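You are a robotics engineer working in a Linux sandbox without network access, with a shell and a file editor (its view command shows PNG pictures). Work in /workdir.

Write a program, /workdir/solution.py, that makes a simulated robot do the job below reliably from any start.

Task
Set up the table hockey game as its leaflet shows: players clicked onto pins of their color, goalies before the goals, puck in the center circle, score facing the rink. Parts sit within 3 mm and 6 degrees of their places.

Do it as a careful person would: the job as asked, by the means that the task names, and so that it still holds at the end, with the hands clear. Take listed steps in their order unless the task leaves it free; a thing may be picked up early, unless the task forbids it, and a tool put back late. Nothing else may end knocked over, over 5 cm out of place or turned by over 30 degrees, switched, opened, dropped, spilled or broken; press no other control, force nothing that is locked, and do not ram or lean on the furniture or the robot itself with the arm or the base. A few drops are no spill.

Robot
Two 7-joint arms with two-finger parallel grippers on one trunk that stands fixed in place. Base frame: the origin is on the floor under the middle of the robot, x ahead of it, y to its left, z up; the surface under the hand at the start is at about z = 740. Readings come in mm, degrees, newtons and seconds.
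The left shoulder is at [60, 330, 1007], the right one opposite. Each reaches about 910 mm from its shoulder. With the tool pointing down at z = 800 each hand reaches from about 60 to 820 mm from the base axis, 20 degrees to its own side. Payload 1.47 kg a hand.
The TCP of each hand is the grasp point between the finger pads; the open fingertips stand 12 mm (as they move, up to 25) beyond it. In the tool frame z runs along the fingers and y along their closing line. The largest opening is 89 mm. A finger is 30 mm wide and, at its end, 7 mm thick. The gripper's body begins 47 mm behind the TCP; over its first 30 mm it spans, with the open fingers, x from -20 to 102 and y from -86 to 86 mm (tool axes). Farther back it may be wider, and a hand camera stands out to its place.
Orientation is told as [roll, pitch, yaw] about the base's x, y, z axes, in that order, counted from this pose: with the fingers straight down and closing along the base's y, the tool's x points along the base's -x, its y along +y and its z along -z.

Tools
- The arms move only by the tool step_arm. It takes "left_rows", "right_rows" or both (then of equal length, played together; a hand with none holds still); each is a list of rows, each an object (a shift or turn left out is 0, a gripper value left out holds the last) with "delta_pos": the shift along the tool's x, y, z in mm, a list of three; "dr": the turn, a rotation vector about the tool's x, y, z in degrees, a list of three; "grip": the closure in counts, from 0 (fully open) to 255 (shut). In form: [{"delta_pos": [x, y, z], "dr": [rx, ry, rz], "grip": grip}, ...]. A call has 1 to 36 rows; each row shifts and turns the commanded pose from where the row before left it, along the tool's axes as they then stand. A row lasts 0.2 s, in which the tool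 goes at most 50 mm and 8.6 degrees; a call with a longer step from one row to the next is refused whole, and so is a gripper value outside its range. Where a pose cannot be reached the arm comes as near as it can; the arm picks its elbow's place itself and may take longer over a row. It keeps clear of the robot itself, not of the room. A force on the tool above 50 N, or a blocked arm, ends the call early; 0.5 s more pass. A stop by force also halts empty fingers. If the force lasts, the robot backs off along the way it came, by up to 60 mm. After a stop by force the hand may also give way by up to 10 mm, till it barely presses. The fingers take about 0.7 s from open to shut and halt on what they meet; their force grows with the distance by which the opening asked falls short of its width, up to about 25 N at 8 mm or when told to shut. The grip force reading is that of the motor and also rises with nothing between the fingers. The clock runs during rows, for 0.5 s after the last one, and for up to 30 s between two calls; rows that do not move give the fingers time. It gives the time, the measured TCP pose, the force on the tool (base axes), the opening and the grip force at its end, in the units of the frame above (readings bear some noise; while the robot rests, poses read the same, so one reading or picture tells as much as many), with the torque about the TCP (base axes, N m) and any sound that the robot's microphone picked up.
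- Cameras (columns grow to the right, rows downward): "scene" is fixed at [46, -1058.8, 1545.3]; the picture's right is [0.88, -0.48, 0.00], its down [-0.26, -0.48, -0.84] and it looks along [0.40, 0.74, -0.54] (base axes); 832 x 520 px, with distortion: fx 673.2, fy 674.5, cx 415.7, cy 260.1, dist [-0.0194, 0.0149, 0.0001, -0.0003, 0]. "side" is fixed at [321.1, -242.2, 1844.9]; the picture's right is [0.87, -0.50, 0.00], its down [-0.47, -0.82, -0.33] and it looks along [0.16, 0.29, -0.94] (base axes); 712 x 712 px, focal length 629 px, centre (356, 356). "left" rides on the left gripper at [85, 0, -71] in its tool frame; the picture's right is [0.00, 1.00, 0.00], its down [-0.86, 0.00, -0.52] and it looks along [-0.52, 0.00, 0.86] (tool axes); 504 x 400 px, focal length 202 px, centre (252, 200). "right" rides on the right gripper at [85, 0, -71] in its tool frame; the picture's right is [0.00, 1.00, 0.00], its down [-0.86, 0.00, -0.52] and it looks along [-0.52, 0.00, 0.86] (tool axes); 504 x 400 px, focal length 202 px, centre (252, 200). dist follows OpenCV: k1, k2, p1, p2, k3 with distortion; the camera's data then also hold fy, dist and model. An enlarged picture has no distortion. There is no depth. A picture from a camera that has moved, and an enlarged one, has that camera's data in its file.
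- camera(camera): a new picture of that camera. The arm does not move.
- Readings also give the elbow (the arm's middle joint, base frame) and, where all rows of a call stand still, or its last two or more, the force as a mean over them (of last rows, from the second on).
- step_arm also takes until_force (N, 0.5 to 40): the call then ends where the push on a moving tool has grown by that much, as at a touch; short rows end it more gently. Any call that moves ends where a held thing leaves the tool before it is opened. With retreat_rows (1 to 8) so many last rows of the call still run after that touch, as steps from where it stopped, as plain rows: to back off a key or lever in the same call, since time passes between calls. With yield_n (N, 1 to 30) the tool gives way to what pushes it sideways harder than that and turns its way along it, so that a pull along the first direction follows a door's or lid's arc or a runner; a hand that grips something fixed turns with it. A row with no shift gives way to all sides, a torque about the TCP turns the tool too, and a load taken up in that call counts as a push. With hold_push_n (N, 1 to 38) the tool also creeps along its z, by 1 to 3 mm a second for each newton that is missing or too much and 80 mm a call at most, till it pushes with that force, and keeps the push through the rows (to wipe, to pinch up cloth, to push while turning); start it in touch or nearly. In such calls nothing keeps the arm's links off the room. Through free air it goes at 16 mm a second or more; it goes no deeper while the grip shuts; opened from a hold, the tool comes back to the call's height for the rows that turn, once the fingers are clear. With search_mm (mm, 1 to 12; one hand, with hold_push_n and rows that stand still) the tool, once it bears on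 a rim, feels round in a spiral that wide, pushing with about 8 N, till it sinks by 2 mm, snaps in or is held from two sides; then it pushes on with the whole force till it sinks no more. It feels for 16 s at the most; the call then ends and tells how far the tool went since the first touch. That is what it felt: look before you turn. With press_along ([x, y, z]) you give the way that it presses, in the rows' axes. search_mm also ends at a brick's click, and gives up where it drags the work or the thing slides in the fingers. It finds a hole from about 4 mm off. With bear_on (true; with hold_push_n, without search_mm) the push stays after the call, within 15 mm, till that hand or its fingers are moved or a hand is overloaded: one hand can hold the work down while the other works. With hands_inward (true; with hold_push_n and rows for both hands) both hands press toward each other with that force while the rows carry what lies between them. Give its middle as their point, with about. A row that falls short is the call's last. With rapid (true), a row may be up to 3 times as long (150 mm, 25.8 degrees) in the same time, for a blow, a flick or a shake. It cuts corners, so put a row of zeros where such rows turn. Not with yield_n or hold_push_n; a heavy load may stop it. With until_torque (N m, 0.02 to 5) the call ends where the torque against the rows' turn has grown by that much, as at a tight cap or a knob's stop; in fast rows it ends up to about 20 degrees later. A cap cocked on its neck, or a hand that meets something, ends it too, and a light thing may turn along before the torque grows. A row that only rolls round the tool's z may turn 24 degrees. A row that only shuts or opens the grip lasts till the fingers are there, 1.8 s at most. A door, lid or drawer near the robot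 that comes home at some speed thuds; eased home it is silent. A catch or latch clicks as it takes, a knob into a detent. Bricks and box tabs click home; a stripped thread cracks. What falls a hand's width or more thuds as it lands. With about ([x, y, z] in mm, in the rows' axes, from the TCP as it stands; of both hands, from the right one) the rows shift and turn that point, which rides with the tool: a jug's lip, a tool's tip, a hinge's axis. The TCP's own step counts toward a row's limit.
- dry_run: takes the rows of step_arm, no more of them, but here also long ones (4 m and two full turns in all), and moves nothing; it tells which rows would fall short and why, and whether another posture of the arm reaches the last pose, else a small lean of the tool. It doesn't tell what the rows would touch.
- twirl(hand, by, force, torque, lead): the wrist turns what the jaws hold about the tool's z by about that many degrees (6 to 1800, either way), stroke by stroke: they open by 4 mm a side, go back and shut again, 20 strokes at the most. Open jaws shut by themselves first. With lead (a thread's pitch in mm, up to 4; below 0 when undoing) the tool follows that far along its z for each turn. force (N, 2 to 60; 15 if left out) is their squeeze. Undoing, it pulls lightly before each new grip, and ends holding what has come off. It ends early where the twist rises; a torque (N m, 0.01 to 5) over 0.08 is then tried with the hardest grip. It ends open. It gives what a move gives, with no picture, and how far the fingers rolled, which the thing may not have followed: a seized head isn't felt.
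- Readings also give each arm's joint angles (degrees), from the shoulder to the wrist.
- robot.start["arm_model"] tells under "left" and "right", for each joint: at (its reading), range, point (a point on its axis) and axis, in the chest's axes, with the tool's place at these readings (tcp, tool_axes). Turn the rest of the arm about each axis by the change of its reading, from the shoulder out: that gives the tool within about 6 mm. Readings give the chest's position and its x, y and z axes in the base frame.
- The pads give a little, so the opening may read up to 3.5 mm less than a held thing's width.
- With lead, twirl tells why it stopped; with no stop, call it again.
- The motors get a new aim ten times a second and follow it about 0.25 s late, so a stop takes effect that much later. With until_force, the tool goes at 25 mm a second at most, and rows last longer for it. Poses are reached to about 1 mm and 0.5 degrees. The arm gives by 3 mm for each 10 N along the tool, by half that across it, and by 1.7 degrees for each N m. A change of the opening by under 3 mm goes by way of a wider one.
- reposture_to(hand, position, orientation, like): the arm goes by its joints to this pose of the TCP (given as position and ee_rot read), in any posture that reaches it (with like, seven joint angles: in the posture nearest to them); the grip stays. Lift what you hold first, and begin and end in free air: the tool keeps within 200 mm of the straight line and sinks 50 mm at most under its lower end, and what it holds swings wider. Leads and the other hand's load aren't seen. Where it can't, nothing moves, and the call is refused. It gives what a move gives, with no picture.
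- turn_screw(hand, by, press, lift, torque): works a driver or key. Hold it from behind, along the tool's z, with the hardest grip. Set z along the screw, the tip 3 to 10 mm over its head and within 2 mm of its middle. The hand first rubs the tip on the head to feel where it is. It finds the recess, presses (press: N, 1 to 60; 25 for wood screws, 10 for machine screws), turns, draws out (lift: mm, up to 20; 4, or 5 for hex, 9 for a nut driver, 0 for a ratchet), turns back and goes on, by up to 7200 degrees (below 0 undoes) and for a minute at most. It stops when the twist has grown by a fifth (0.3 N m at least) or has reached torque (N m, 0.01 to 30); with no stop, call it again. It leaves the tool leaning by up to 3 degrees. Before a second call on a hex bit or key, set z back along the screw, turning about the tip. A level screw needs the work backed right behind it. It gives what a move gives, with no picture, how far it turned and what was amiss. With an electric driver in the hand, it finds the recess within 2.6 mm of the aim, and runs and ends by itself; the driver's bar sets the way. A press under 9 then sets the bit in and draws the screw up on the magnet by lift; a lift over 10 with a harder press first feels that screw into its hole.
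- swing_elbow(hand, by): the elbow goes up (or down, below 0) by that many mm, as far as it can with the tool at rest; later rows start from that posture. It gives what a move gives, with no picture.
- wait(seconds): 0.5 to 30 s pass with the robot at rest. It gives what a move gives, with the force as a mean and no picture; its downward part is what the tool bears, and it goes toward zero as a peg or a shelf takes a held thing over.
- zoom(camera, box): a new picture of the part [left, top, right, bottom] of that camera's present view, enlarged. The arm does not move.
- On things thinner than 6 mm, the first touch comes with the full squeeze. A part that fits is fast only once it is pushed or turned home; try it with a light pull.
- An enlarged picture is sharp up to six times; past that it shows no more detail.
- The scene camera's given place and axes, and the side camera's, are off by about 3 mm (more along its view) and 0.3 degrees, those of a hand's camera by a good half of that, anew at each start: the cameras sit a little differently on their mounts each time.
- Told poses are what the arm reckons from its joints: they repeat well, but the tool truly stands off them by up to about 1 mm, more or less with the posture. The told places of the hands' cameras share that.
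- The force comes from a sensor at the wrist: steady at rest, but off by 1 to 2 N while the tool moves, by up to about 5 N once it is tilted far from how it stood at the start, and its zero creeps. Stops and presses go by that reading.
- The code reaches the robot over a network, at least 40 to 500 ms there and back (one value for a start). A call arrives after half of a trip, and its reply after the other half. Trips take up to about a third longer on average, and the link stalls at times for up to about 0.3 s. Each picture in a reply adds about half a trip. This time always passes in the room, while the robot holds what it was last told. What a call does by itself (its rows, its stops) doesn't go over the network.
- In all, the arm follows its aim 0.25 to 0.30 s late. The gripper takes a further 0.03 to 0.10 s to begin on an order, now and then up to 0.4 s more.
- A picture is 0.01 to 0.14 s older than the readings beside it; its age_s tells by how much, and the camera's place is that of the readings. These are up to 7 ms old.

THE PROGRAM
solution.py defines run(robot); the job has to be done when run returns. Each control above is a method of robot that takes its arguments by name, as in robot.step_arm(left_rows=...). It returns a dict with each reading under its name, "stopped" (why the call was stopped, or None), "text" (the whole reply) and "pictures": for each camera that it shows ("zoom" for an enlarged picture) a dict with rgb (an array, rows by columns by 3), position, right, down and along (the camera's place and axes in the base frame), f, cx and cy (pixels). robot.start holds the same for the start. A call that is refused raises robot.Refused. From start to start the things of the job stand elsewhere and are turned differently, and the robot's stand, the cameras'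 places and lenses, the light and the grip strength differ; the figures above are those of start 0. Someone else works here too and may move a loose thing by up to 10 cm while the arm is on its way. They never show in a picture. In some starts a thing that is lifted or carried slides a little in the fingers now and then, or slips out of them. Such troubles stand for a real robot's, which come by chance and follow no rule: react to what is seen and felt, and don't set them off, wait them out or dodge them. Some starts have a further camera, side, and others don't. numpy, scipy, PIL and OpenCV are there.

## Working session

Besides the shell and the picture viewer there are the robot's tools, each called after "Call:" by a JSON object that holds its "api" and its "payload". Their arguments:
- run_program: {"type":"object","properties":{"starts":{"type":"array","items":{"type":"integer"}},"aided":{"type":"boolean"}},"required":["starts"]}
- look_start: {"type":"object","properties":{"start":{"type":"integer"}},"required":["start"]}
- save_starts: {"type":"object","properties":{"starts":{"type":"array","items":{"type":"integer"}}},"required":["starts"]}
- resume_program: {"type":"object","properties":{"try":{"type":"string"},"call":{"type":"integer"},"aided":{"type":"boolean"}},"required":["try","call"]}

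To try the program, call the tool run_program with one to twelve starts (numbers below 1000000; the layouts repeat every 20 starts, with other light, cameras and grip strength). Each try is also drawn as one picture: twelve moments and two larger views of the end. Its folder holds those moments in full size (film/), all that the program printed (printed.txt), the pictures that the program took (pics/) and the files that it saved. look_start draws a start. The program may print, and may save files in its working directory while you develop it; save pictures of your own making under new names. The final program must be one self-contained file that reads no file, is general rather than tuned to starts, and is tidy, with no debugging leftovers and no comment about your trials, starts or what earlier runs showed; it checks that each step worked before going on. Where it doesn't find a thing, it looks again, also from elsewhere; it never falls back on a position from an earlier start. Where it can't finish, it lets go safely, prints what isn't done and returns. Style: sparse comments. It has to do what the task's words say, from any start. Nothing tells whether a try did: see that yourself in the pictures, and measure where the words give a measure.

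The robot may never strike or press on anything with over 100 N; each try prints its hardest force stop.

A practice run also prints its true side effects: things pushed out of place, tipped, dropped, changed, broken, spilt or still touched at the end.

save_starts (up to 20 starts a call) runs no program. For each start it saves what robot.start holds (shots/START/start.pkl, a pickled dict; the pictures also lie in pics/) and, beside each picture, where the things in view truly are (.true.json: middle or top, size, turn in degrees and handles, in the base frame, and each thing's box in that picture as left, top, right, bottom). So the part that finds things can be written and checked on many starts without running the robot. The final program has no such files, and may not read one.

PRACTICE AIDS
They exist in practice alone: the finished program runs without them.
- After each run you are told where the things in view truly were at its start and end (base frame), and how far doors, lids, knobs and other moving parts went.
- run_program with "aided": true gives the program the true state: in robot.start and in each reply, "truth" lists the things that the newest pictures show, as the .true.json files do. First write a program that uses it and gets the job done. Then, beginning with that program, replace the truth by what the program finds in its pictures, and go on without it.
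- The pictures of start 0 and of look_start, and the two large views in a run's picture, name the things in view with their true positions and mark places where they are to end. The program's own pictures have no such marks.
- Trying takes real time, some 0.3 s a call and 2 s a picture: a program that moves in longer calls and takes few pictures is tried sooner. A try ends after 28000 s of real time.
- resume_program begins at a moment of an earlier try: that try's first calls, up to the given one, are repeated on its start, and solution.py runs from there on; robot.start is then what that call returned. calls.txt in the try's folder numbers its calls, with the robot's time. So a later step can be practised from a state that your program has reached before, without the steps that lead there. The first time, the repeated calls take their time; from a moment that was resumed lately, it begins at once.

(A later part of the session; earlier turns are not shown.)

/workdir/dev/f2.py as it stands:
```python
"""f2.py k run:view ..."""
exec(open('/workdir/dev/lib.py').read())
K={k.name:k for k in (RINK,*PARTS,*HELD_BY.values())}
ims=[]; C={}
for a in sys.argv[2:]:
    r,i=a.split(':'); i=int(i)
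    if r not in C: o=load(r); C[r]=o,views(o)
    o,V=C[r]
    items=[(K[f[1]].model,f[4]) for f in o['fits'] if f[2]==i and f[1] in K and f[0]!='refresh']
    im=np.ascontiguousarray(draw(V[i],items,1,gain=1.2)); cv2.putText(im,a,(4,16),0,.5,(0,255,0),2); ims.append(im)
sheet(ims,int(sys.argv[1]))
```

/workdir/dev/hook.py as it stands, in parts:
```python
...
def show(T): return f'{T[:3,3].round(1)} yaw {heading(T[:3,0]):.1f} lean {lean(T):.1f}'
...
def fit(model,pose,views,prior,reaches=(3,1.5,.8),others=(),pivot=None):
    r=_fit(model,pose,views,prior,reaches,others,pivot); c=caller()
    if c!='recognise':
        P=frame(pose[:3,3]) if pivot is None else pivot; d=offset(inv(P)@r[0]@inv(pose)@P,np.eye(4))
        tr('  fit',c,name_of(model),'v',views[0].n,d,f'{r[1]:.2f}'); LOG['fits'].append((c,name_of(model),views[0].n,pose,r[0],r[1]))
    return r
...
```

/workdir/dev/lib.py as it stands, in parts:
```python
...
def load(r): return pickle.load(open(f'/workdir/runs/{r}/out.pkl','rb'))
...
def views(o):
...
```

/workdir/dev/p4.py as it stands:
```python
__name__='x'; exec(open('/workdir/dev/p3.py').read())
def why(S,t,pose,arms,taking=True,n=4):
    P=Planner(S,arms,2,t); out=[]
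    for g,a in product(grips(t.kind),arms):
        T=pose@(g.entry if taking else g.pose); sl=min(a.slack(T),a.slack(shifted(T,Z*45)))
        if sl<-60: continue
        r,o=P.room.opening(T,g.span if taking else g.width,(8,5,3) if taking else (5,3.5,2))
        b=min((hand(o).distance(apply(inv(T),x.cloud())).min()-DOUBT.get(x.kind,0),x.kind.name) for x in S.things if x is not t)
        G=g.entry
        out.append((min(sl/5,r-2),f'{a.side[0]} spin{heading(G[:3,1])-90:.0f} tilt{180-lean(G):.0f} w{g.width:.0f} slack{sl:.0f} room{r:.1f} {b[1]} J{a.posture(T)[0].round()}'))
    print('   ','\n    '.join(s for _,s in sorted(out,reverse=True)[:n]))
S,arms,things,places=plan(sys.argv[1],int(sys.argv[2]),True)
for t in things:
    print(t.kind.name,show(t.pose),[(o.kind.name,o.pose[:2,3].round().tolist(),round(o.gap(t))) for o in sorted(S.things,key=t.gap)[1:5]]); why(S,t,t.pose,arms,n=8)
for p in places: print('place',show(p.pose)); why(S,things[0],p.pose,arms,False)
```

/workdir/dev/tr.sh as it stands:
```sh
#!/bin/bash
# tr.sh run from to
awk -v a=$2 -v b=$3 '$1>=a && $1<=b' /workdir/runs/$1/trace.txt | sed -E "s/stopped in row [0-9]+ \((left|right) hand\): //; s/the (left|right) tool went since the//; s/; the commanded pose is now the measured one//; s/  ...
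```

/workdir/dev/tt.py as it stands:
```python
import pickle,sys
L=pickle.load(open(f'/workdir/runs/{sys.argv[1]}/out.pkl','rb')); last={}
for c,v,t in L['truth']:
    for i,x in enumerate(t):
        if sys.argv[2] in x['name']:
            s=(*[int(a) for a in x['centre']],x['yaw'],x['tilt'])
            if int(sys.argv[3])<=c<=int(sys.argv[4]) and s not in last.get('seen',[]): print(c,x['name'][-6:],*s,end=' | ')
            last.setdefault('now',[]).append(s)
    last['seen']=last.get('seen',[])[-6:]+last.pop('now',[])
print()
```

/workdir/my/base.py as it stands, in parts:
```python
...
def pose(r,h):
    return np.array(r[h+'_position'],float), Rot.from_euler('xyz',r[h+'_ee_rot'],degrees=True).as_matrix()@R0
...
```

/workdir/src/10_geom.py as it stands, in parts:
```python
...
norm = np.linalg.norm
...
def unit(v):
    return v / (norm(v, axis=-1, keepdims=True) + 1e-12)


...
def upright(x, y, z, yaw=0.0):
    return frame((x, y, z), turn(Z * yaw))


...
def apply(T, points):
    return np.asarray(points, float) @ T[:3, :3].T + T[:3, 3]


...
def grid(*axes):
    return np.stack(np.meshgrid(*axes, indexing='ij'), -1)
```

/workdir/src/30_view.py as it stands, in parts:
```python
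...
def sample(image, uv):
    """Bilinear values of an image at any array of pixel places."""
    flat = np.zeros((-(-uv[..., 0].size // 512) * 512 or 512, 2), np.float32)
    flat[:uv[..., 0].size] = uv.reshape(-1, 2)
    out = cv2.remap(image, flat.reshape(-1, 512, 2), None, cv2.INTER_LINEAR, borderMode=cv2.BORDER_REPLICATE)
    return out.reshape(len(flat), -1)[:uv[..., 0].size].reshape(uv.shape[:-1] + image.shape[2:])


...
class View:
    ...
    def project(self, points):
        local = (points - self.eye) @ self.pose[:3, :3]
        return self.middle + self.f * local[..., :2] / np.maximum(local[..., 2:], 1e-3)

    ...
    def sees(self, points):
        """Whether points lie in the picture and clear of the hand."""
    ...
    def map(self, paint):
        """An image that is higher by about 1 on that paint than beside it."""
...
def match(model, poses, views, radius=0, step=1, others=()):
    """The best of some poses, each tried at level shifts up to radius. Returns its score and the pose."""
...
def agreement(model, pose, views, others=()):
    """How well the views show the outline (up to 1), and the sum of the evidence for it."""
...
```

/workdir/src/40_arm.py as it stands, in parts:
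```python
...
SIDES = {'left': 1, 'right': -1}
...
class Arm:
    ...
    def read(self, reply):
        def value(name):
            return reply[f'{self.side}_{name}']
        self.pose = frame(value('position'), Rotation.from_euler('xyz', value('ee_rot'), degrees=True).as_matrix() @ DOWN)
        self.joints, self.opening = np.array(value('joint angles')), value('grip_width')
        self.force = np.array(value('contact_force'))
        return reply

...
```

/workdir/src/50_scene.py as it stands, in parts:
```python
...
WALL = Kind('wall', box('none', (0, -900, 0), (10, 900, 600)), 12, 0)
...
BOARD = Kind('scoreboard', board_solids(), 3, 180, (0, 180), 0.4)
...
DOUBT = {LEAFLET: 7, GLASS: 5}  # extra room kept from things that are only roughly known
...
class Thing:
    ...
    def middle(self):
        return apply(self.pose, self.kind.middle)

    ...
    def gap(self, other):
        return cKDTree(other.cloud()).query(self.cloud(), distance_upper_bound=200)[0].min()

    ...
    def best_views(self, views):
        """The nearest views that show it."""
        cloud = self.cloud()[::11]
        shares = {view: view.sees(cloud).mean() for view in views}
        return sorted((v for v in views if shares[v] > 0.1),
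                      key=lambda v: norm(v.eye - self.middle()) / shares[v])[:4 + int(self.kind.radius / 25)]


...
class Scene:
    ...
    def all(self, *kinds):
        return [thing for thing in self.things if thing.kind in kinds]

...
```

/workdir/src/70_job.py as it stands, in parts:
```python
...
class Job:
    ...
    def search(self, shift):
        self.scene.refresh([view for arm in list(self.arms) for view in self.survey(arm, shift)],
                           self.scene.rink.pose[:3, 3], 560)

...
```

```bash
cd /workdir; export OMP_NUM_THREADS=1 OPENBLAS_NUM_THREADS=1; cat > dev/p5.py <<'E'
"""p5.py run scene_index: why no move in a later scene"""
__name__='x'; exec(open('/workdir/dev/p4.py').read().split('S,arms,things,places=')[0])
o=load(sys.argv[1]); L=[(K[k],p) for k,p in o['scenes'][int(sys.argv[2])][1]]
S=Scene(L[0][1]); S.things+=[Thing(k,p) for k,p in L[1:]]; S.ground+=[t.middle() for t in S.things if t.kind not in (*DOUBT,WALL)]
arms=[Arm(Rb,s) for s in SIDES]
for t in S.all(K[sys.argv[3]]):
    print(t.kind.name,show(t.pose),[(o.kind.name,o.pose[:2,3].round().tolist(),round(o.gap(t))) for o in sorted(S.things,key=t.gap)[1:5]]); why(S,t,t.pose,arms,n=5)
E
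python3 dev/p5.py 025_start38 -1 goal; python3 dev/f2.py 3 025_start38:50 025_start38:51 025_start38:52 025_start43:65 025_start43:67 025_start42:66 025_start42:47 025_start42:57 025_start46:53
```

```text
goal [469.23  85.02 756.22] yaw -89.80 lean 0.00 [('rink', [470.0, -70.0], 1), ('puck', [438.0, 176.0], 51), ('screen holder', [642.0, 263.0], 123), ('purple skater', [339.0, 232.0], 143)]
    r spin5 tilt31 w69 slack64 room8.0 rink J[ 55.  48.   0.  78. -26.  75. -26.]
    r spin5 tilt31 w69 slack46 room8.0 rink J[ 38.  33.   0. 108.  50.  41. -94.]
    r spin5 tilt31 w68 slack59 room8.0 rink J[ 55.  49.   0.  76. -26.  76. -27.]
    r spin5 tilt31 w68 slack46 room8.0 rink J[ 37.  32.   0. 108.  50.  41. -95.]
    r spin5 tilt31 w65 slack53 room8.0 rink J[ 56.  50.   0.  74. -26.  77. -27.]
goal [ 609.82 -236.04  740.22] yaw 7.72 lean 0.00 [('rink', [470.0, -70.0], 1), ('leaflet', [674.0, -70.0], 54), ('post holder', [570.0, -395.0], 74), ('orange skater', [644.0, -354.0], 76)]
    r spin0 tilt10 w65 slack-2 room-0.3 rink J[  13.   34.    0.  104.  -14.   44. -164.]
    r spin-180 tilt10 w65 slack45 room-0.4 rink J[ 10.  28.   0. 117.  -1.  25.   3.]
    r spin0 tilt10 w65 slack-13 room0.6 rink J[  6.  33.   0. 105.  15.  43. 168.]
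    r spin-181 tilt11 w65 slack48 room-1.0 rink J[ 11.  29.   0. 116. -13.  26.  14.]
    r spin-1 tilt11 w65 slack-8 room-1.0 rink J[  11.   29.    0.  116.  -13.   26. -166.]
```

View /workdir/my/t.png

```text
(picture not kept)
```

```bash
cd /workdir; dev/tr.sh 025_start55 400 470 160 | grep -E "rec refresh (scoreb|post)|MOVE|rec confirm"; dev/tr.sh 025_start41 540 600 160 | grep -E "rec refresh (scoreb|post)|MOVE|rec confirm"; dev/tr.sh 025_start41 286 312 200; dev/tr.sh 025_start41 369 480 130 | grep -v "until_force: 2.5" 
```

```text
 411 1018.0 rec refresh post v 106 [-0.4 -0.7 0. ] 0.69
 411 1018.0 rec refresh scoreboard v 106 [-0.3 0.1 0.1] 0.80
 421 1043.1 rec refresh post v 112 [-0.7 0.4 0. ] 0.70
 421 1043.1 rec refresh scoreboard v 112 [ -0.6 -1. -180. ] 0.76
 421 1043.1 MOVE scoreboard right cost 0.0 from [ 585.6 -121.5 844.2] yaw 89.6 lean 0.0 to [ 586. -120.8 844.2] yaw -90.4 lean 0.0 depth 16 grip [ 0. 0. 44.] sp
 424 1059.3 rec confirm scoreboard v 118 [-0.2 1. 0.1] 0.82
 445 1101.9 rec refresh post v 121 [-0.3 -0.1 0. ] 0.66
 445 1101.9 rec refresh scoreboard v 121 [ 0.3 0.3 179.8] 0.80
 455 1126.9 rec refresh post v 127 [-1.2 0.4 0. ] 0.65
 455 1126.9 rec refresh scoreboard v 127 [ 1. -0.7 2.4] 0.68
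 455 1126.9 MOVE scoreboard right cost 0.0 from [ 587.5 -121. 844.3] yaw 91.7 lean 0.0 to [ 586.1 -120.8 844.2] yaw -90.5 lean 0.0 depth 16 grip [ 0. 0. 44.] sp
 457 1135.5 rec confirm scoreboard v 133 [-1.9 0.7 -2.1] 0.85
 556 1288.7 rec refresh post v 115 [-0.1 -0.4 0. ] 0.81
 556 1288.7 rec refresh scoreboard v 115 [-0.4 0.5 -0. ] 0.68
 566 1313.0 rec refresh post v 121 [-0.8 0.1 0. ] 0.86
 566 1313.0 rec refresh scoreboard v 121 [ -0.6 -0.5 -179.9] 0.71
 566 1313.0 MOVE scoreboard right cost 0.0 from [ 584.6 -121. 844. ] yaw 89.8 lean 0.0 to [ 584.8 -120.5 843.9] yaw -90.3 lean 0.0 depth 16 grip [ 0. 0. 44.] sp
 568 1320.8 rec confirm scoreboard v 127 [-0. 1.4 -0.2] 0.73
 589 1363.7 rec refresh post v 130 [-0. -0.3 0. ] 0.82
 589 1363.7 rec refresh scoreboard v 130 [ 0.6 0.3 179.7] 0.63
 599 1388.3 rec refresh post v 136 [ 0.5 -0.1 0. ] 0.82
 599 1388.3 rec refresh scoreboard v 136 [-0.4 -0.7 0.2] 0.51
 599 1388.3 MOVE scoreboard right cost 0.0 from [ 585. -120.7 844.2] yaw 89.6 lean 0.0 to [ 584.6 -120.4 843.9] yaw -90.3 lean 0.0 depth 16 grip [ 0. 0. 44.] sp
 288 698.9 fit verify orange goalie v 87 [-1. 0.1 0.1 -0. -0.2 1.4] 0.53
 288 698.9 fit measure_rink rink v 87 [-0.3 0.1 -0.1 -0. 0. -0. ] 0.67
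 288 698.9 MOVE puck left cost 0.2 from [491. 255.4 740. ] yaw 0.0 lean 0.0 to [ 468.9 -120. 755.9] yaw 29.7 lean 0.0 depth 0 grip [-0. 0. 27.] spin 30 tilt 0 w 22.0 (38, 29) 0s
 292 714.9 rec confirm puck v 88 [-0.2 0.3 -0. ] 0.95
 295 721.9 width 0.0 J [ 4 15 6 136 -3 29 -138] drift 3
 297 725.6 SETBACK the puck could not be gripped (array([490.8, 255.7, 745. ]),)
 307 743.8 fit <genexpr> rink v 89 [ 0.3 -1.2 0.4 0. -0. 0.2] 0.72
 307 743.8 fit <genexpr> rink v 89 [ 0.3 -1.2 0.4 0. -0. 0.2] 0.72
 307 743.8 rec refresh screen holder v 89 [-0.3 0.2 0.1] 0.84
 307 743.8 rec refresh end screen v 89 [-0.3 -0.1 0.3] 0.79
 307 743.8 rec refresh end screen v 89 [-0.2 0.6 -0.2] 0.69
 307 743.8 rec refresh puck v 89 [ 2. 0.7 -0. ] 0.02
 307 743.8 FOUND 27 lacking [] 0s
 307 743.8 MOVE puck left cost 0.2 from [415.2 303. 739.9] yaw 0.0 lean 0.0 to [ 468.9 -120. 755.9] yaw -90.3 lean 0.0 depth 0 grip [ 0. 0. 27.] spin -180 tilt 0 w 22.0 (38, 32) 0s
 309 752.3 rec confirm puck v 95 [0.4 0.3 0. ] 1.00
 312 759.3 width 21.6 J [ 4 4 0 152 0 24 4] drift 0
 369 880.2 fit verify end screen v 100 [-1.3 0.2 -0.1 -0. -0.1 0.2] 0.87
 369 880.2 fit measure_rink rink v 100 [ 0.3 0.1 0.1 -0. 0. 0.2] 0.22
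 369 880.2 MOVE end screen right cost 4.1 from [557.9 236.6 745.2] yaw 94.9 lean 0.0 to [ 469.3 -321.5 765.9] yaw 180.0 lean 0.0 d
 371 888.7 reposture_to {hand: left} [210.5, 590.2, 1080.0] [-0.2, 0.1, 0.1] 16.7 
 374 897.2 rec confirm end screen v 101 [-0.3 0.5 -0.1] 0.75
 377 904.3 width 5.5 J [-110 -77 112 52 86 76 104] drift 66
 381 917.6 {until_force: 7} [474.6, -316.3, 846.9] [0.1, 0.4, 0.8] 5.5 FORCE got
 382 919.2 level True [-4.7 0. 67. ]
 383 919.2 fit measure_load end screen v 102 [-0.3 -0.2 0. -0. -0. -0.1] 0.73
 383 919.2 fit measure_rink rink v 102 [-0.7 -0.4 -0.3 -0. -0. -0. ] 0.21
 428 1004.1 seat False [ 2.1 -1. 17.9] 5.5
 429 1005.3 width 5.5 J [-113 -44 102 116 39 81 -30] drift 38
 433 1014.1 {until_force: 7} [473.8, -316.7, 847.0] [0.1, 0.0, 0.7] 5.5 FORCE got
 434 1015.7 level True [-4.7 0. 67.3]
 435 1015.7 fit measure_load end screen v 103 [ 1.3 -0.4 -0. 0.2 0. -0.3] 0.71
 435 1015.7 fit measure_rink rink v 103 [ 0.1 -0.1 -0.3 -0. -0. -0. ] 0.18
 480 1101.9 seat False [ 2.2 -0.9 17.7] 5.5
```

```bash
cd /workdir; export OMP_NUM_THREADS=1 OPENBLAS_NUM_THREADS=1; python3 dev/tt.py 025_start41 "screen" 376 500 | cut -c1-1500; dev/tr.sh 025_start41 383 494 110 | grep -E "until_force: 2.5|seat|level|fit" | awk '{print}' | sed -E 's/\{until_force: 2.5\}//; s/FORCE got//' | tail -42; python3 dev/f2.py 3 025_start41:102 025_start41:103 025_start41:104
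```

```text
377 screen 557 236 778 -85.0 0 | 378 screen 558 236 823 -85.0 0 | 379 screen 470 -322 839 0.0 0 | 380 screen 470 -317 839 0.0 0 | 381 screen 471 -316 813 0.0 0 | 382 screen 470 -321 829 0.0 1 | 384 screen 470 -322 817 0.0 1 | 385 screen 470 -322 813 0.0 1 | 386 screen 470 -322 816 0.0 1 | 387 screen 469 -322 816 0.0 0 | 388 screen 469 -322 812 0.0 0 | 389 screen 468 -322 816 0.0 0 | 391 screen 470 -322 813 0.0 0 | 392 screen 470 -322 816 0.0 0 | 393 screen 470 -321 816 0.0 0 | 394 screen 470 -321 813 0.0 0 | 395 screen 470 -321 817 0.0 0 | 396 screen 469 -323 816 0.0 0 | 397 screen 469 -323 813 0.0 0 | 399 screen 468 -321 817 0.0 0 | 400 screen 469 -322 812 0.0 0 | 401 screen 468 -322 816 0.0 0 | 402 screen 469 -323 817 0.0 1 | 403 screen 469 -322 812 0.0 1 | 404 screen 468 -323 817 0.0 1 | 405 screen 470 -321 817 0.0 0 | 406 screen 471 -321 813 0.0 0 | 407 screen 470 -321 816 0.0 0 | 408 screen 471 -323 817 0.0 1 | 409 screen 471 -323 813 0.0 1 | 410 screen 472 -323 817 0.0 1 | 411 screen 467 -323 816 0.0 0 | 412 screen 467 -322 812 0.0 0 | 413 screen 467 -322 816 0.0 0 | 414 screen 472 -322 817 0.0 1 | 415 screen 472 -322 813 0.0 1 | 417 screen 467 -321 817 0.0 0 | 418 screen 468 -321 812 0.0 0 | 420 screen 467 -323 817 0.0 0 | 421 screen 467 -323 812 0.0 1 | 422 screen 467 -323 817 0.0 1 | 423 screen 471 -321 817 0.0 0 | 424 screen 472 -321 813 0.0 0 | 425 screen 472 -321 816 0.0 0 | 426 screen 472 -323 817 0.0 1 | 427 screen 472 -323 813 0.0 1 | 429 screen 472 -323 816 0.
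 383 919.2 fit measure_rink rink v 102 [-0.7 -0.4 -0.3 -0. -0. -0. ] 0.21
 385 924.5  [473.8, -322.2, 846.8] [-0.1, 0.1, 0.7] 5.5 
 388 930.1  [472.7, -322.4, 846.2] [0.0, 0.6, 0.4] 5.5 
 391 935.3  [473.9, -321.8, 847.2] [0.0, 0.2, 0.4] 5.5 
 394 940.7  [474.1, -320.8, 846.7] [0.2, 0.1, 0.5] 5.5 
 397 946.0  [473.0, -323.2, 847.2] [0.1, 0.3, 0.4] 5.5 
 400 951.7  [472.5, -321.6, 846.2] [-0.1, -0.2, 0.8] 5.5 
 403 957.4  [472.3, -322.5, 846.0] [-0.1, 0.6, 0.6] 5.5 
 406 963.0  [474.5, -320.9, 847.1] [-0.1, -0.1, 0.6] 5.5 
 409 968.5  [474.7, -323.0, 846.8] [0.0, 0.4, 0.7] 5.5 
 412 974.0  [471.3, -322.1, 846.3] [0.2, 0.3, 0.4] 5.5 
 415 979.6  [475.9, -322.5, 846.6] [-0.1, 0.1, 0.6] 5.5 
 418 985.9  [471.6, -321.2, 845.6] [0.6, 0.0, -0.2] 5.5 
 421 991.7  [471.2, -322.7, 846.3] [0.7, 0.9, -0.4] 5.5 
 424 997.2  [475.9, -321.0, 847.1] [-0.1, 0.3, 0.7] 5.5 
 427 1002.7  [475.5, -323.0, 846.6] [-0.1, 0.1, 0.6] 5.5 
 428 1004.1 seat False [ 2.1 -1. 17.9] 5.5
 434 1015.7 level True [-4.7 0. 67.3]
 435 1015.7 fit measure_load end screen v 103 [ 1.3 -0.4 -0. 0.2 0. -0.3] 0.71
 435 1015.7 fit measure_rink rink v 103 [ 0.1 -0.1 -0.3 -0. -0. -0. ] 0.18
 437 1021.4  [472.2, -321.8, 845.6] [-0.3, 0.2, 0.4] 5.5 
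 440 1027.4  [471.5, -321.8, 845.8] [0.4, 0.3, -0.2] 5.5 
 443 1033.0  [472.8, -322.2, 846.4] [-0.1, 0.2, 0.3] 5.5 
 446 1038.7  [472.8, -321.1, 846.2] [-0.4, -0.2, 0.5] 5.5 
 449 1044.3  [472.8, -323.3, 846.9] [-0.3, 0.0, 0.4] 5.5 
 452 1050.1  [471.1, -321.6, 846.1] [-0.1, -0.4, -0.5] 5.5 
 455 1055.7  [471.1, -322.9, 847.0] [-0.3, 0.0, 0.6] 5.5 
 458 1061.4  [473.7, -320.6, 847.0] [-0.1, 0.1, 0.2] 5.5 
 461 1066.9  [473.9, -323.0, 847.1] [-0.2, 0.0, 0.4] 5.5 
 464 1072.5  [470.0, -322.0, 846.8] [-0.1, 0.2, 0.5] 5.5 
 467 1078.2  [474.8, -322.6, 846.8] [-0.4, 0.0, 0.7] 5.5 
 470 1083.8  [470.0, -320.4, 847.6] [-0.1, -0.1, 0.3] 5.5 
 473 1089.2  [470.8, -323.6, 847.1] [-0.3, 0.0, 0.3] 5.5 
 476 1094.7  [474.3, -321.1, 846.9] [-0.4, 0.1, 0.5] 5.5 
 479 1100.5  [474.9, -323.2, 847.4] [-0.4, 0.0, 0.6] 5.5 
 480 1101.9 seat False [ 2.2 -0.9 17.7] 5.5
 486 1113.2 level True [-4.7 0. 67.4]
 487 1113.2 fit measure_load end screen v 104 [ 1. -0.5 0. -0. -0. -0.3] 0.65
 487 1113.2 fit measure_rink rink v 104 [-0.1 0.3 -0.3 -0. -0. -0. ] 0.19
 489 1118.9  [472.5, -321.8, 845.9] [-0.3, 0.4, 0.4] 5.5 
 492 1127.6  [471.7, -322.1, 832.8] [0.0, 0.3, 0.6] 5.5 
 492 1127.6 seat True [-0.8 -0.2 -0.2] 5.5
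```

View /workdir/my/t.png

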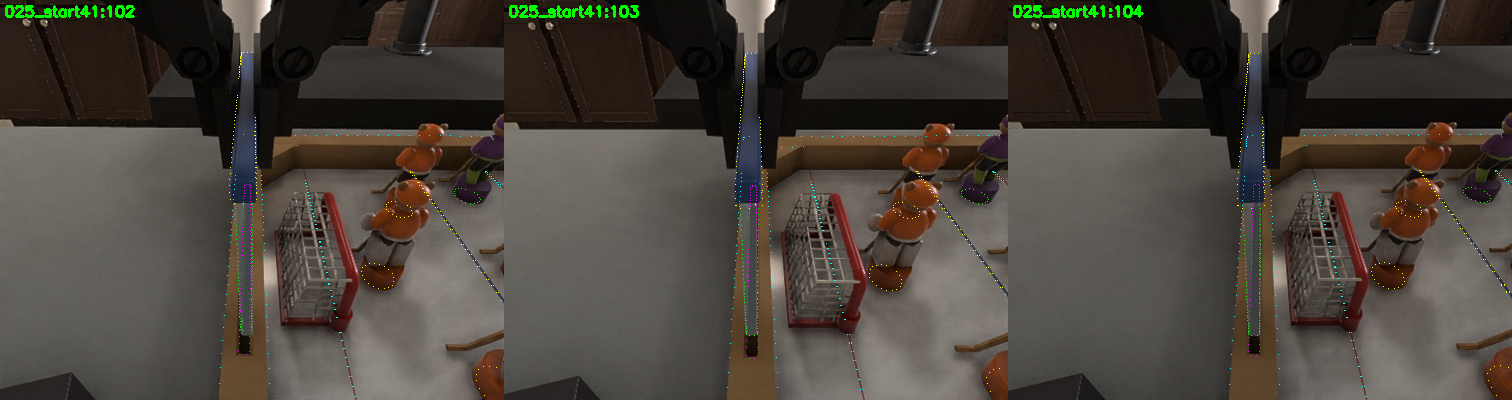

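```bash
cd /workdir; export OMP_NUM_THREADS=1 OPENBLAS_NUM_THREADS=1; cat > dev/s4.py <<'E'
import sys,re
for r in sys.argv[1:]:
    out=[]; on=False
    for l in open(f'/workdir/runs/{r}/trace.txt'):
        t=l[12:].strip()
        if t.startswith('MOVE'):
            on=t.startswith(('MOVE end screen','MOVE post'))
            if on: m=re.match(r'MOVE (.*) (left|right) cost (\S+).*tilt (\S+)',t); out.append(f' | {m[1][:4]} {m[2][0]} t{m[4]}:'); n=0
        elif on and re.search(r"'until_force': (2.5|9)\}",t): n+=1
        elif on and t.startswith('seat'): out.append(f' {n}'+('' if 'True' in t else 'X')+(re.sub(r'\s+',' ',t[t.index('['):t.index(']')+1]) if n>1 and 'True' in t else '')); n=0
    print(r,''.join(out))
E
python3 dev/s4.py $(ls runs | grep -E "^02[45]") | grep "|"
cat > dev/b2.py <<'E'
exec(open('/workdir/dev/lib.py').read())
for r in sys.argv[1:]:
    o=load(r); V=views(o); out=[]
    first=[p for k,p in o['scenes'][0][1] if k=='scoreboard']
    jobs=[(p,V[:46]) for p in first]+[(f[3],V[f[2]:f[2]+6]) for f in o['fits'] if f[0]=='refresh' and f[1]=='scoreboard' and f[3][2,3]>800][:2]
    for p,vs in jobs:
        vs=Thing(BOARD,p).best_views([v for v in vs if 'overview' in v.by]); e=[]
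        for yaw in (0,180):
            T,sh=fit(BOARD.model,p@upright(0,0,0,yaw),vs,(3,3,.1,0,0,10),np.array([1.5,.7,.35])*3); e.append(agreement(BOARD.model,T,vs)[1])
        out.append(f'{e[0]:.1f}/{e[1]:.1f}')
    print(r,out,flush=True)
E
python3 dev/b2.py 025_start55 025_start41 025_start37 025_start56 025_start42 025_start46 025_start52 025_start43 025_start38 024_start39 024_start49 024_start53 024_start54 024_start27 022_start25 022_start31 022_start48 020_start0 020_start10 020_start4
```

```text
024_start27  | end  l t0: 3[ 1.2 -0.7 0.1] | end  r t0: 8[1.6 1. 0.2] | end  l t0: 9[ 1.4 -0.8 -0.1] | post r t10: 0 | post r t20: 0
024_start37  | end  l t0: 1 | end  l t0: 1 | post r t0: 0X 0 | post r t0: 0X 0X 0X 0X 0X 0X 0X 0X
024_start38  | end  l t0: 3[ 0.8 -0.5 -0.1] | end  l t20: 15X 2[-1. -0.1 0.1] | post r t0: 0X 0X 0X 0X 0X 0X 0X 0X | post r t0: | post r t0: | post r t0: 0 | post r t0: | post r t0: | post r t0: | post r t0: | post r t0:
024_start39  | end  r t0: 1 | end  l t0: 1 | post r t0: 0 | post r t0: 0
024_start41  | end  l t0: 1 | end  r t20: 10[-2. -0. 0.2] | post r t0: 0 | post r t0: 0
024_start49  | end  l t0: 1 | end  l t0: 8[ 0.8 0.4 -0.3] | post r t0: 0 | post r t0: 0
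024_start53  | end  l t0: 1 | end  r t0: 4[0.6 0.3 0.1] | post r t0: 0 | post r t0: 0
024_start54  | end  l t0: 2[-0.5 0.1 -0.3] | end  l t30: 1 | post r t0: 0 | post r t0: 0
024_start56  | end  l t0: 1 | end  r t10: 1 | post r t0: 0X 0 | post r t0: 0X 0X 0X 0X 0X 0X 0X 0X | post r t0: | post r t0: | post r t0: | post r t0: | post r t0: | post r t0: | post r t0: | post r t0: | post r t0: | post r t0: | post r t0: | post l t0:
025_start37  | end  l t0: 2[-0.8 -0.2 -0.2] | end  l t0: 1 | post r t0: 1 | post r t0: 1
025_start41  | end  l t0: 12[-2. 0.9 0.2] | end  r t20: 15X 15X 2[-0.8 -0.2 -0.2] | post r t0: 1 | post r t0: 1
025_start55  | end  l t0: 5[ 0.5 -0.8 0.3] | end  r t20: 1 | post r t0: 1 | post r t0: 1
025_start56  | end  l t0: 8[ 0.5 0.7 -0.6] | end  r t10: 2[-1.2 0.2 0.1] | post r t0: 1 | post r t0: 1
025_start57  | end  l t0: 1 | end  l t0: 1 | post r t0: 1 | post r t0: 1
025_start55 ['78.8/74.2', '35.5/30.8', '24.6/24.7']
025_start41 ['58.5/54.4', '28.3/22.1', '21.9/22.5']
025_start37 ['75.1/70.8', '28.5/24.2', '26.8/25.8']
025_start56 ['67.9/63.8', '32.8/29.5', '29.8/27.9']
025_start42 ['61.7/50.2']
025_start46 ['53.5/49.8']
025_start52 ['76.2/68.8']
025_start43 ['56.2/53.6']
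025_start38 ['50.1/44.7']
024_start39 ['56.6/54.9', '32.6/27.6', '25.9/23.6']
024_start49 ['16.6/10.0', '9.4/7.3']
024_start53 ['81.4/58.5', '28.1/23.6', '22.4/20.8']
024_start54 ['40.6/33.8', '33.2/27.4', '29.9/28.2']
024_start27 ['47.2/40.2', '31.2/26.7', '18.1/16.7']
022_start25 ['35.4/29.1', '28.7/24.2', '23.1/21.5']
022_start31 ['47.3/36.3', '31.4/28.8', '31.7/27.3']
022_start48 ['35.1/28.9', '19.9/28.7', '11.4/4.4']
020_start0 ['87.5/76.2']
020_start10 ['35.8/35.8']
020_start4 ['74.6/69.9']
```

```bash
cd /workdir; export OMP_NUM_THREADS=1 OPENBLAS_NUM_THREADS=1; cat > dev/b3.py <<'E'
exec(open('/workdir/dev/lib.py').read())
D=grid(np.r_[-39:-18,19:40],[-11],np.arange(5,31)).reshape(-1,3)
def shown(T,vs):
    s=apply(T,D); out=[]
    for v in vs:
        c=unit(v.eye-s.mean(0))@-T[:3,1]; k=v.sees(s)
        if c>.12 and k.mean()>.3: out.append((c,k.mean(),sample(v.map('yellow'),v.project(s))[k].mean(),norm(v.eye-s.mean(0))))
    return out
def f(o): return ' '.join(f'{c:.2f}:{y:.2f}' for c,k,y,d in sorted(o,reverse=True)[:6])
for r in sys.argv[1:]:
    o=load(r); V=views(o)
    first=[p for k,p in o['scenes'][0][1] if k=='scoreboard']
    jobs=[(p,V[:46]) for p in first]+[(f_[3],V[f_[2]:f_[2]+6]) for f_ in o['fits'] if f_[0]=='refresh' and f_[1]=='scoreboard' and f_[3][2,3]>800][:2]
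    for p,vs in jobs:
        vs=[v for v in vs if 'overview' in v.by]
        print(r[-2:],len(vs),'F',f(shown(p,vs)),' B',f(shown(p@upright(0,0,0,180),vs)),flush=True)
E
python3 dev/b3.py 025_start55 025_start41 025_start42 025_start43 025_start38 024_start39 024_start49 024_start53 024_start27 022_start25 022_start48 020_start0 020_start10 020_start4
```

```text
55 36 F 0.63:0.71 0.51:0.76 0.31:0.65 0.29:0.70 0.24:0.69  B 
55 6 F 0.51:0.56 0.24:0.54  B 
55 6 F 0.45:0.67 0.26:0.40  B 
41 36 F 0.39:0.60 0.36:0.56 0.25:0.48  B 0.14:0.00
41 6 F 0.52:0.53 0.23:0.57  B 
41 6 F 0.45:0.61 0.25:0.44  B 
42 36 F   B 0.49:0.00 0.48:0.00 0.40:0.00 0.24:0.00
43 36 F 0.54:0.62 0.54:0.61 0.20:0.43 0.14:0.26  B 
38 35 F 0.37:0.81 0.31:0.67  B 0.24:0.00 0.23:0.00
39 36 F 0.42:0.52 0.38:0.57 0.13:0.20  B 
39 6 F 0.51:0.51 0.24:0.54  B 
39 6 F 0.44:0.60 0.26:0.53  B 
49 6 F 0.51:0.54 0.24:0.64  B 
49 6 F 0.45:0.62 0.26:0.46  B 
53 36 F   B 0.66:0.00 0.66:0.00 0.56:0.00 0.35:0.00 0.30:0.00 0.26:0.00
53 6 F 0.51:0.50 0.23:0.60  B 
53 6 F 0.45:0.58 0.25:0.50  B 
27 36 F 0.26:0.47 0.22:0.35  B 0.29:0.00 0.19:0.00
27 6 F 0.51:0.50 0.24:0.52  B 
27 6 F 0.44:0.59 0.26:0.46  B 
25 36 F   B 0.42:0.00 0.31:0.00
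25 6 F 0.51:0.52 0.23:0.59  B 
25 6 F 0.45:0.60 0.25:0.49  B 
48 36 F 0.16:0.09  B 0.38:0.00 0.34:0.00 0.23:0.00
48 6 F 0.51:0.00 0.24:0.00  B 
48 6 F   B 0.45:0.00 0.26:0.00
t0 36 F 0.29:0.53 0.28:0.53 0.13:0.26  B 0.42:0.00 0.24:0.00
10 36 F 0.37:0.49 0.33:0.43 0.26:0.48  B 
t4 36 F 0.53:0.71 0.44:0.61 0.23:0.58  B 0.18:0.00
```

```bash
cd /workdir; export OMP_NUM_THREADS=1 OPENBLAS_NUM_THREADS=1; grep -E "scoreboard" runs/022_start48/trace.txt | sed -E 's/ +/ /g' | cut -c1-200; python3 dev/tt.py 022_start48 "toy scoreb" 0 900; cat runs/022_start48/printed.txt
```

```text
 376 751.1 rec refresh scoreboard v 108 [ -0. -0.9 179.9] 0.48
 389 778.9 MOVE scoreboard right cost 0.0 from [ 653.8 -515.4 740. ] yaw -77.6 lean 0.0 to [ 686.4 -170.5 844.1] yaw -90.1 lean 0.0 depth 16 grip [ 0. 0. 44.] spin 0 tilt 0 w 22.0 (38, 32) 0s
 391 784.5 rec confirm scoreboard v 117 [-0.6 0.4 -0. ] 0.52
 397 795.4 fit measure_load scoreboard v 118 [-0.1 -0.1 0.2 -0.1 -0.6 -0.1] 0.73
 402 803.6 fit verify scoreboard v 119 [-0.3 0.5 -0.2 0.2 -0.2 0. ] 0.76
 413 817.2 rec refresh scoreboard v 120 [ 0. 1. 179.7] 0.80
 423 836.5 rec refresh scoreboard v 126 [ 1. -0.8 1.9] 0.49
 423 836.5 MOVE scoreboard right cost 0.0 from [ 687.2 -170.6 844.4] yaw 91.6 lean 0.0 to [ 685.9 -170.8 844.1] yaw -90.0 lean 0.0 depth 16 grip [ 0. 0. 44.] spin 0 tilt 0 w 22.0 (38, 32) 0s
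 425 842.6 rec confirm scoreboard v 132 [-0.8 0.3 -1.4] 0.74
 431 857.5 fit measure_load scoreboard v 133 [-0.8 0.2 0.3 -0.1 -0.2 -0.1] 0.74
 436 865.3 fit verify scoreboard v 134 [-0.2 0.2 -0.1 0.1 -0.1 -0.1] 0.75
 446 878.3 rec refresh scoreboard v 135 [ 0.3 0.9 -0.2] 0.80
 456 897.4 rec refresh scoreboard v 141 [ 0.1 0. -0.2] 0.54
1 eboard 653 -514 763 102.0 0 | 395 eboard 653 -515 808 102.0 0 | 396 eboard 686 -170 899 90.0 0 | 398 eboard 687 -169 897 90.0 1 | 399 eboard 687 -169 867 90.0 1 | 400 eboard 686 -170 867 90.0 0 | 429 eboard 687 -171 912 90.0 0 | 430 eboard 686 -171 900 -90.0 0 | 432 eboard 687 -170 897 -90.0 1 | 433 eboard 687 -170 867 -90.0 0 | 434 eboard 686 -170 867 -90.0 0 | 
Looking again: the goal is not where it was.
Looking again: the post slipped out.
The game is set up.
```

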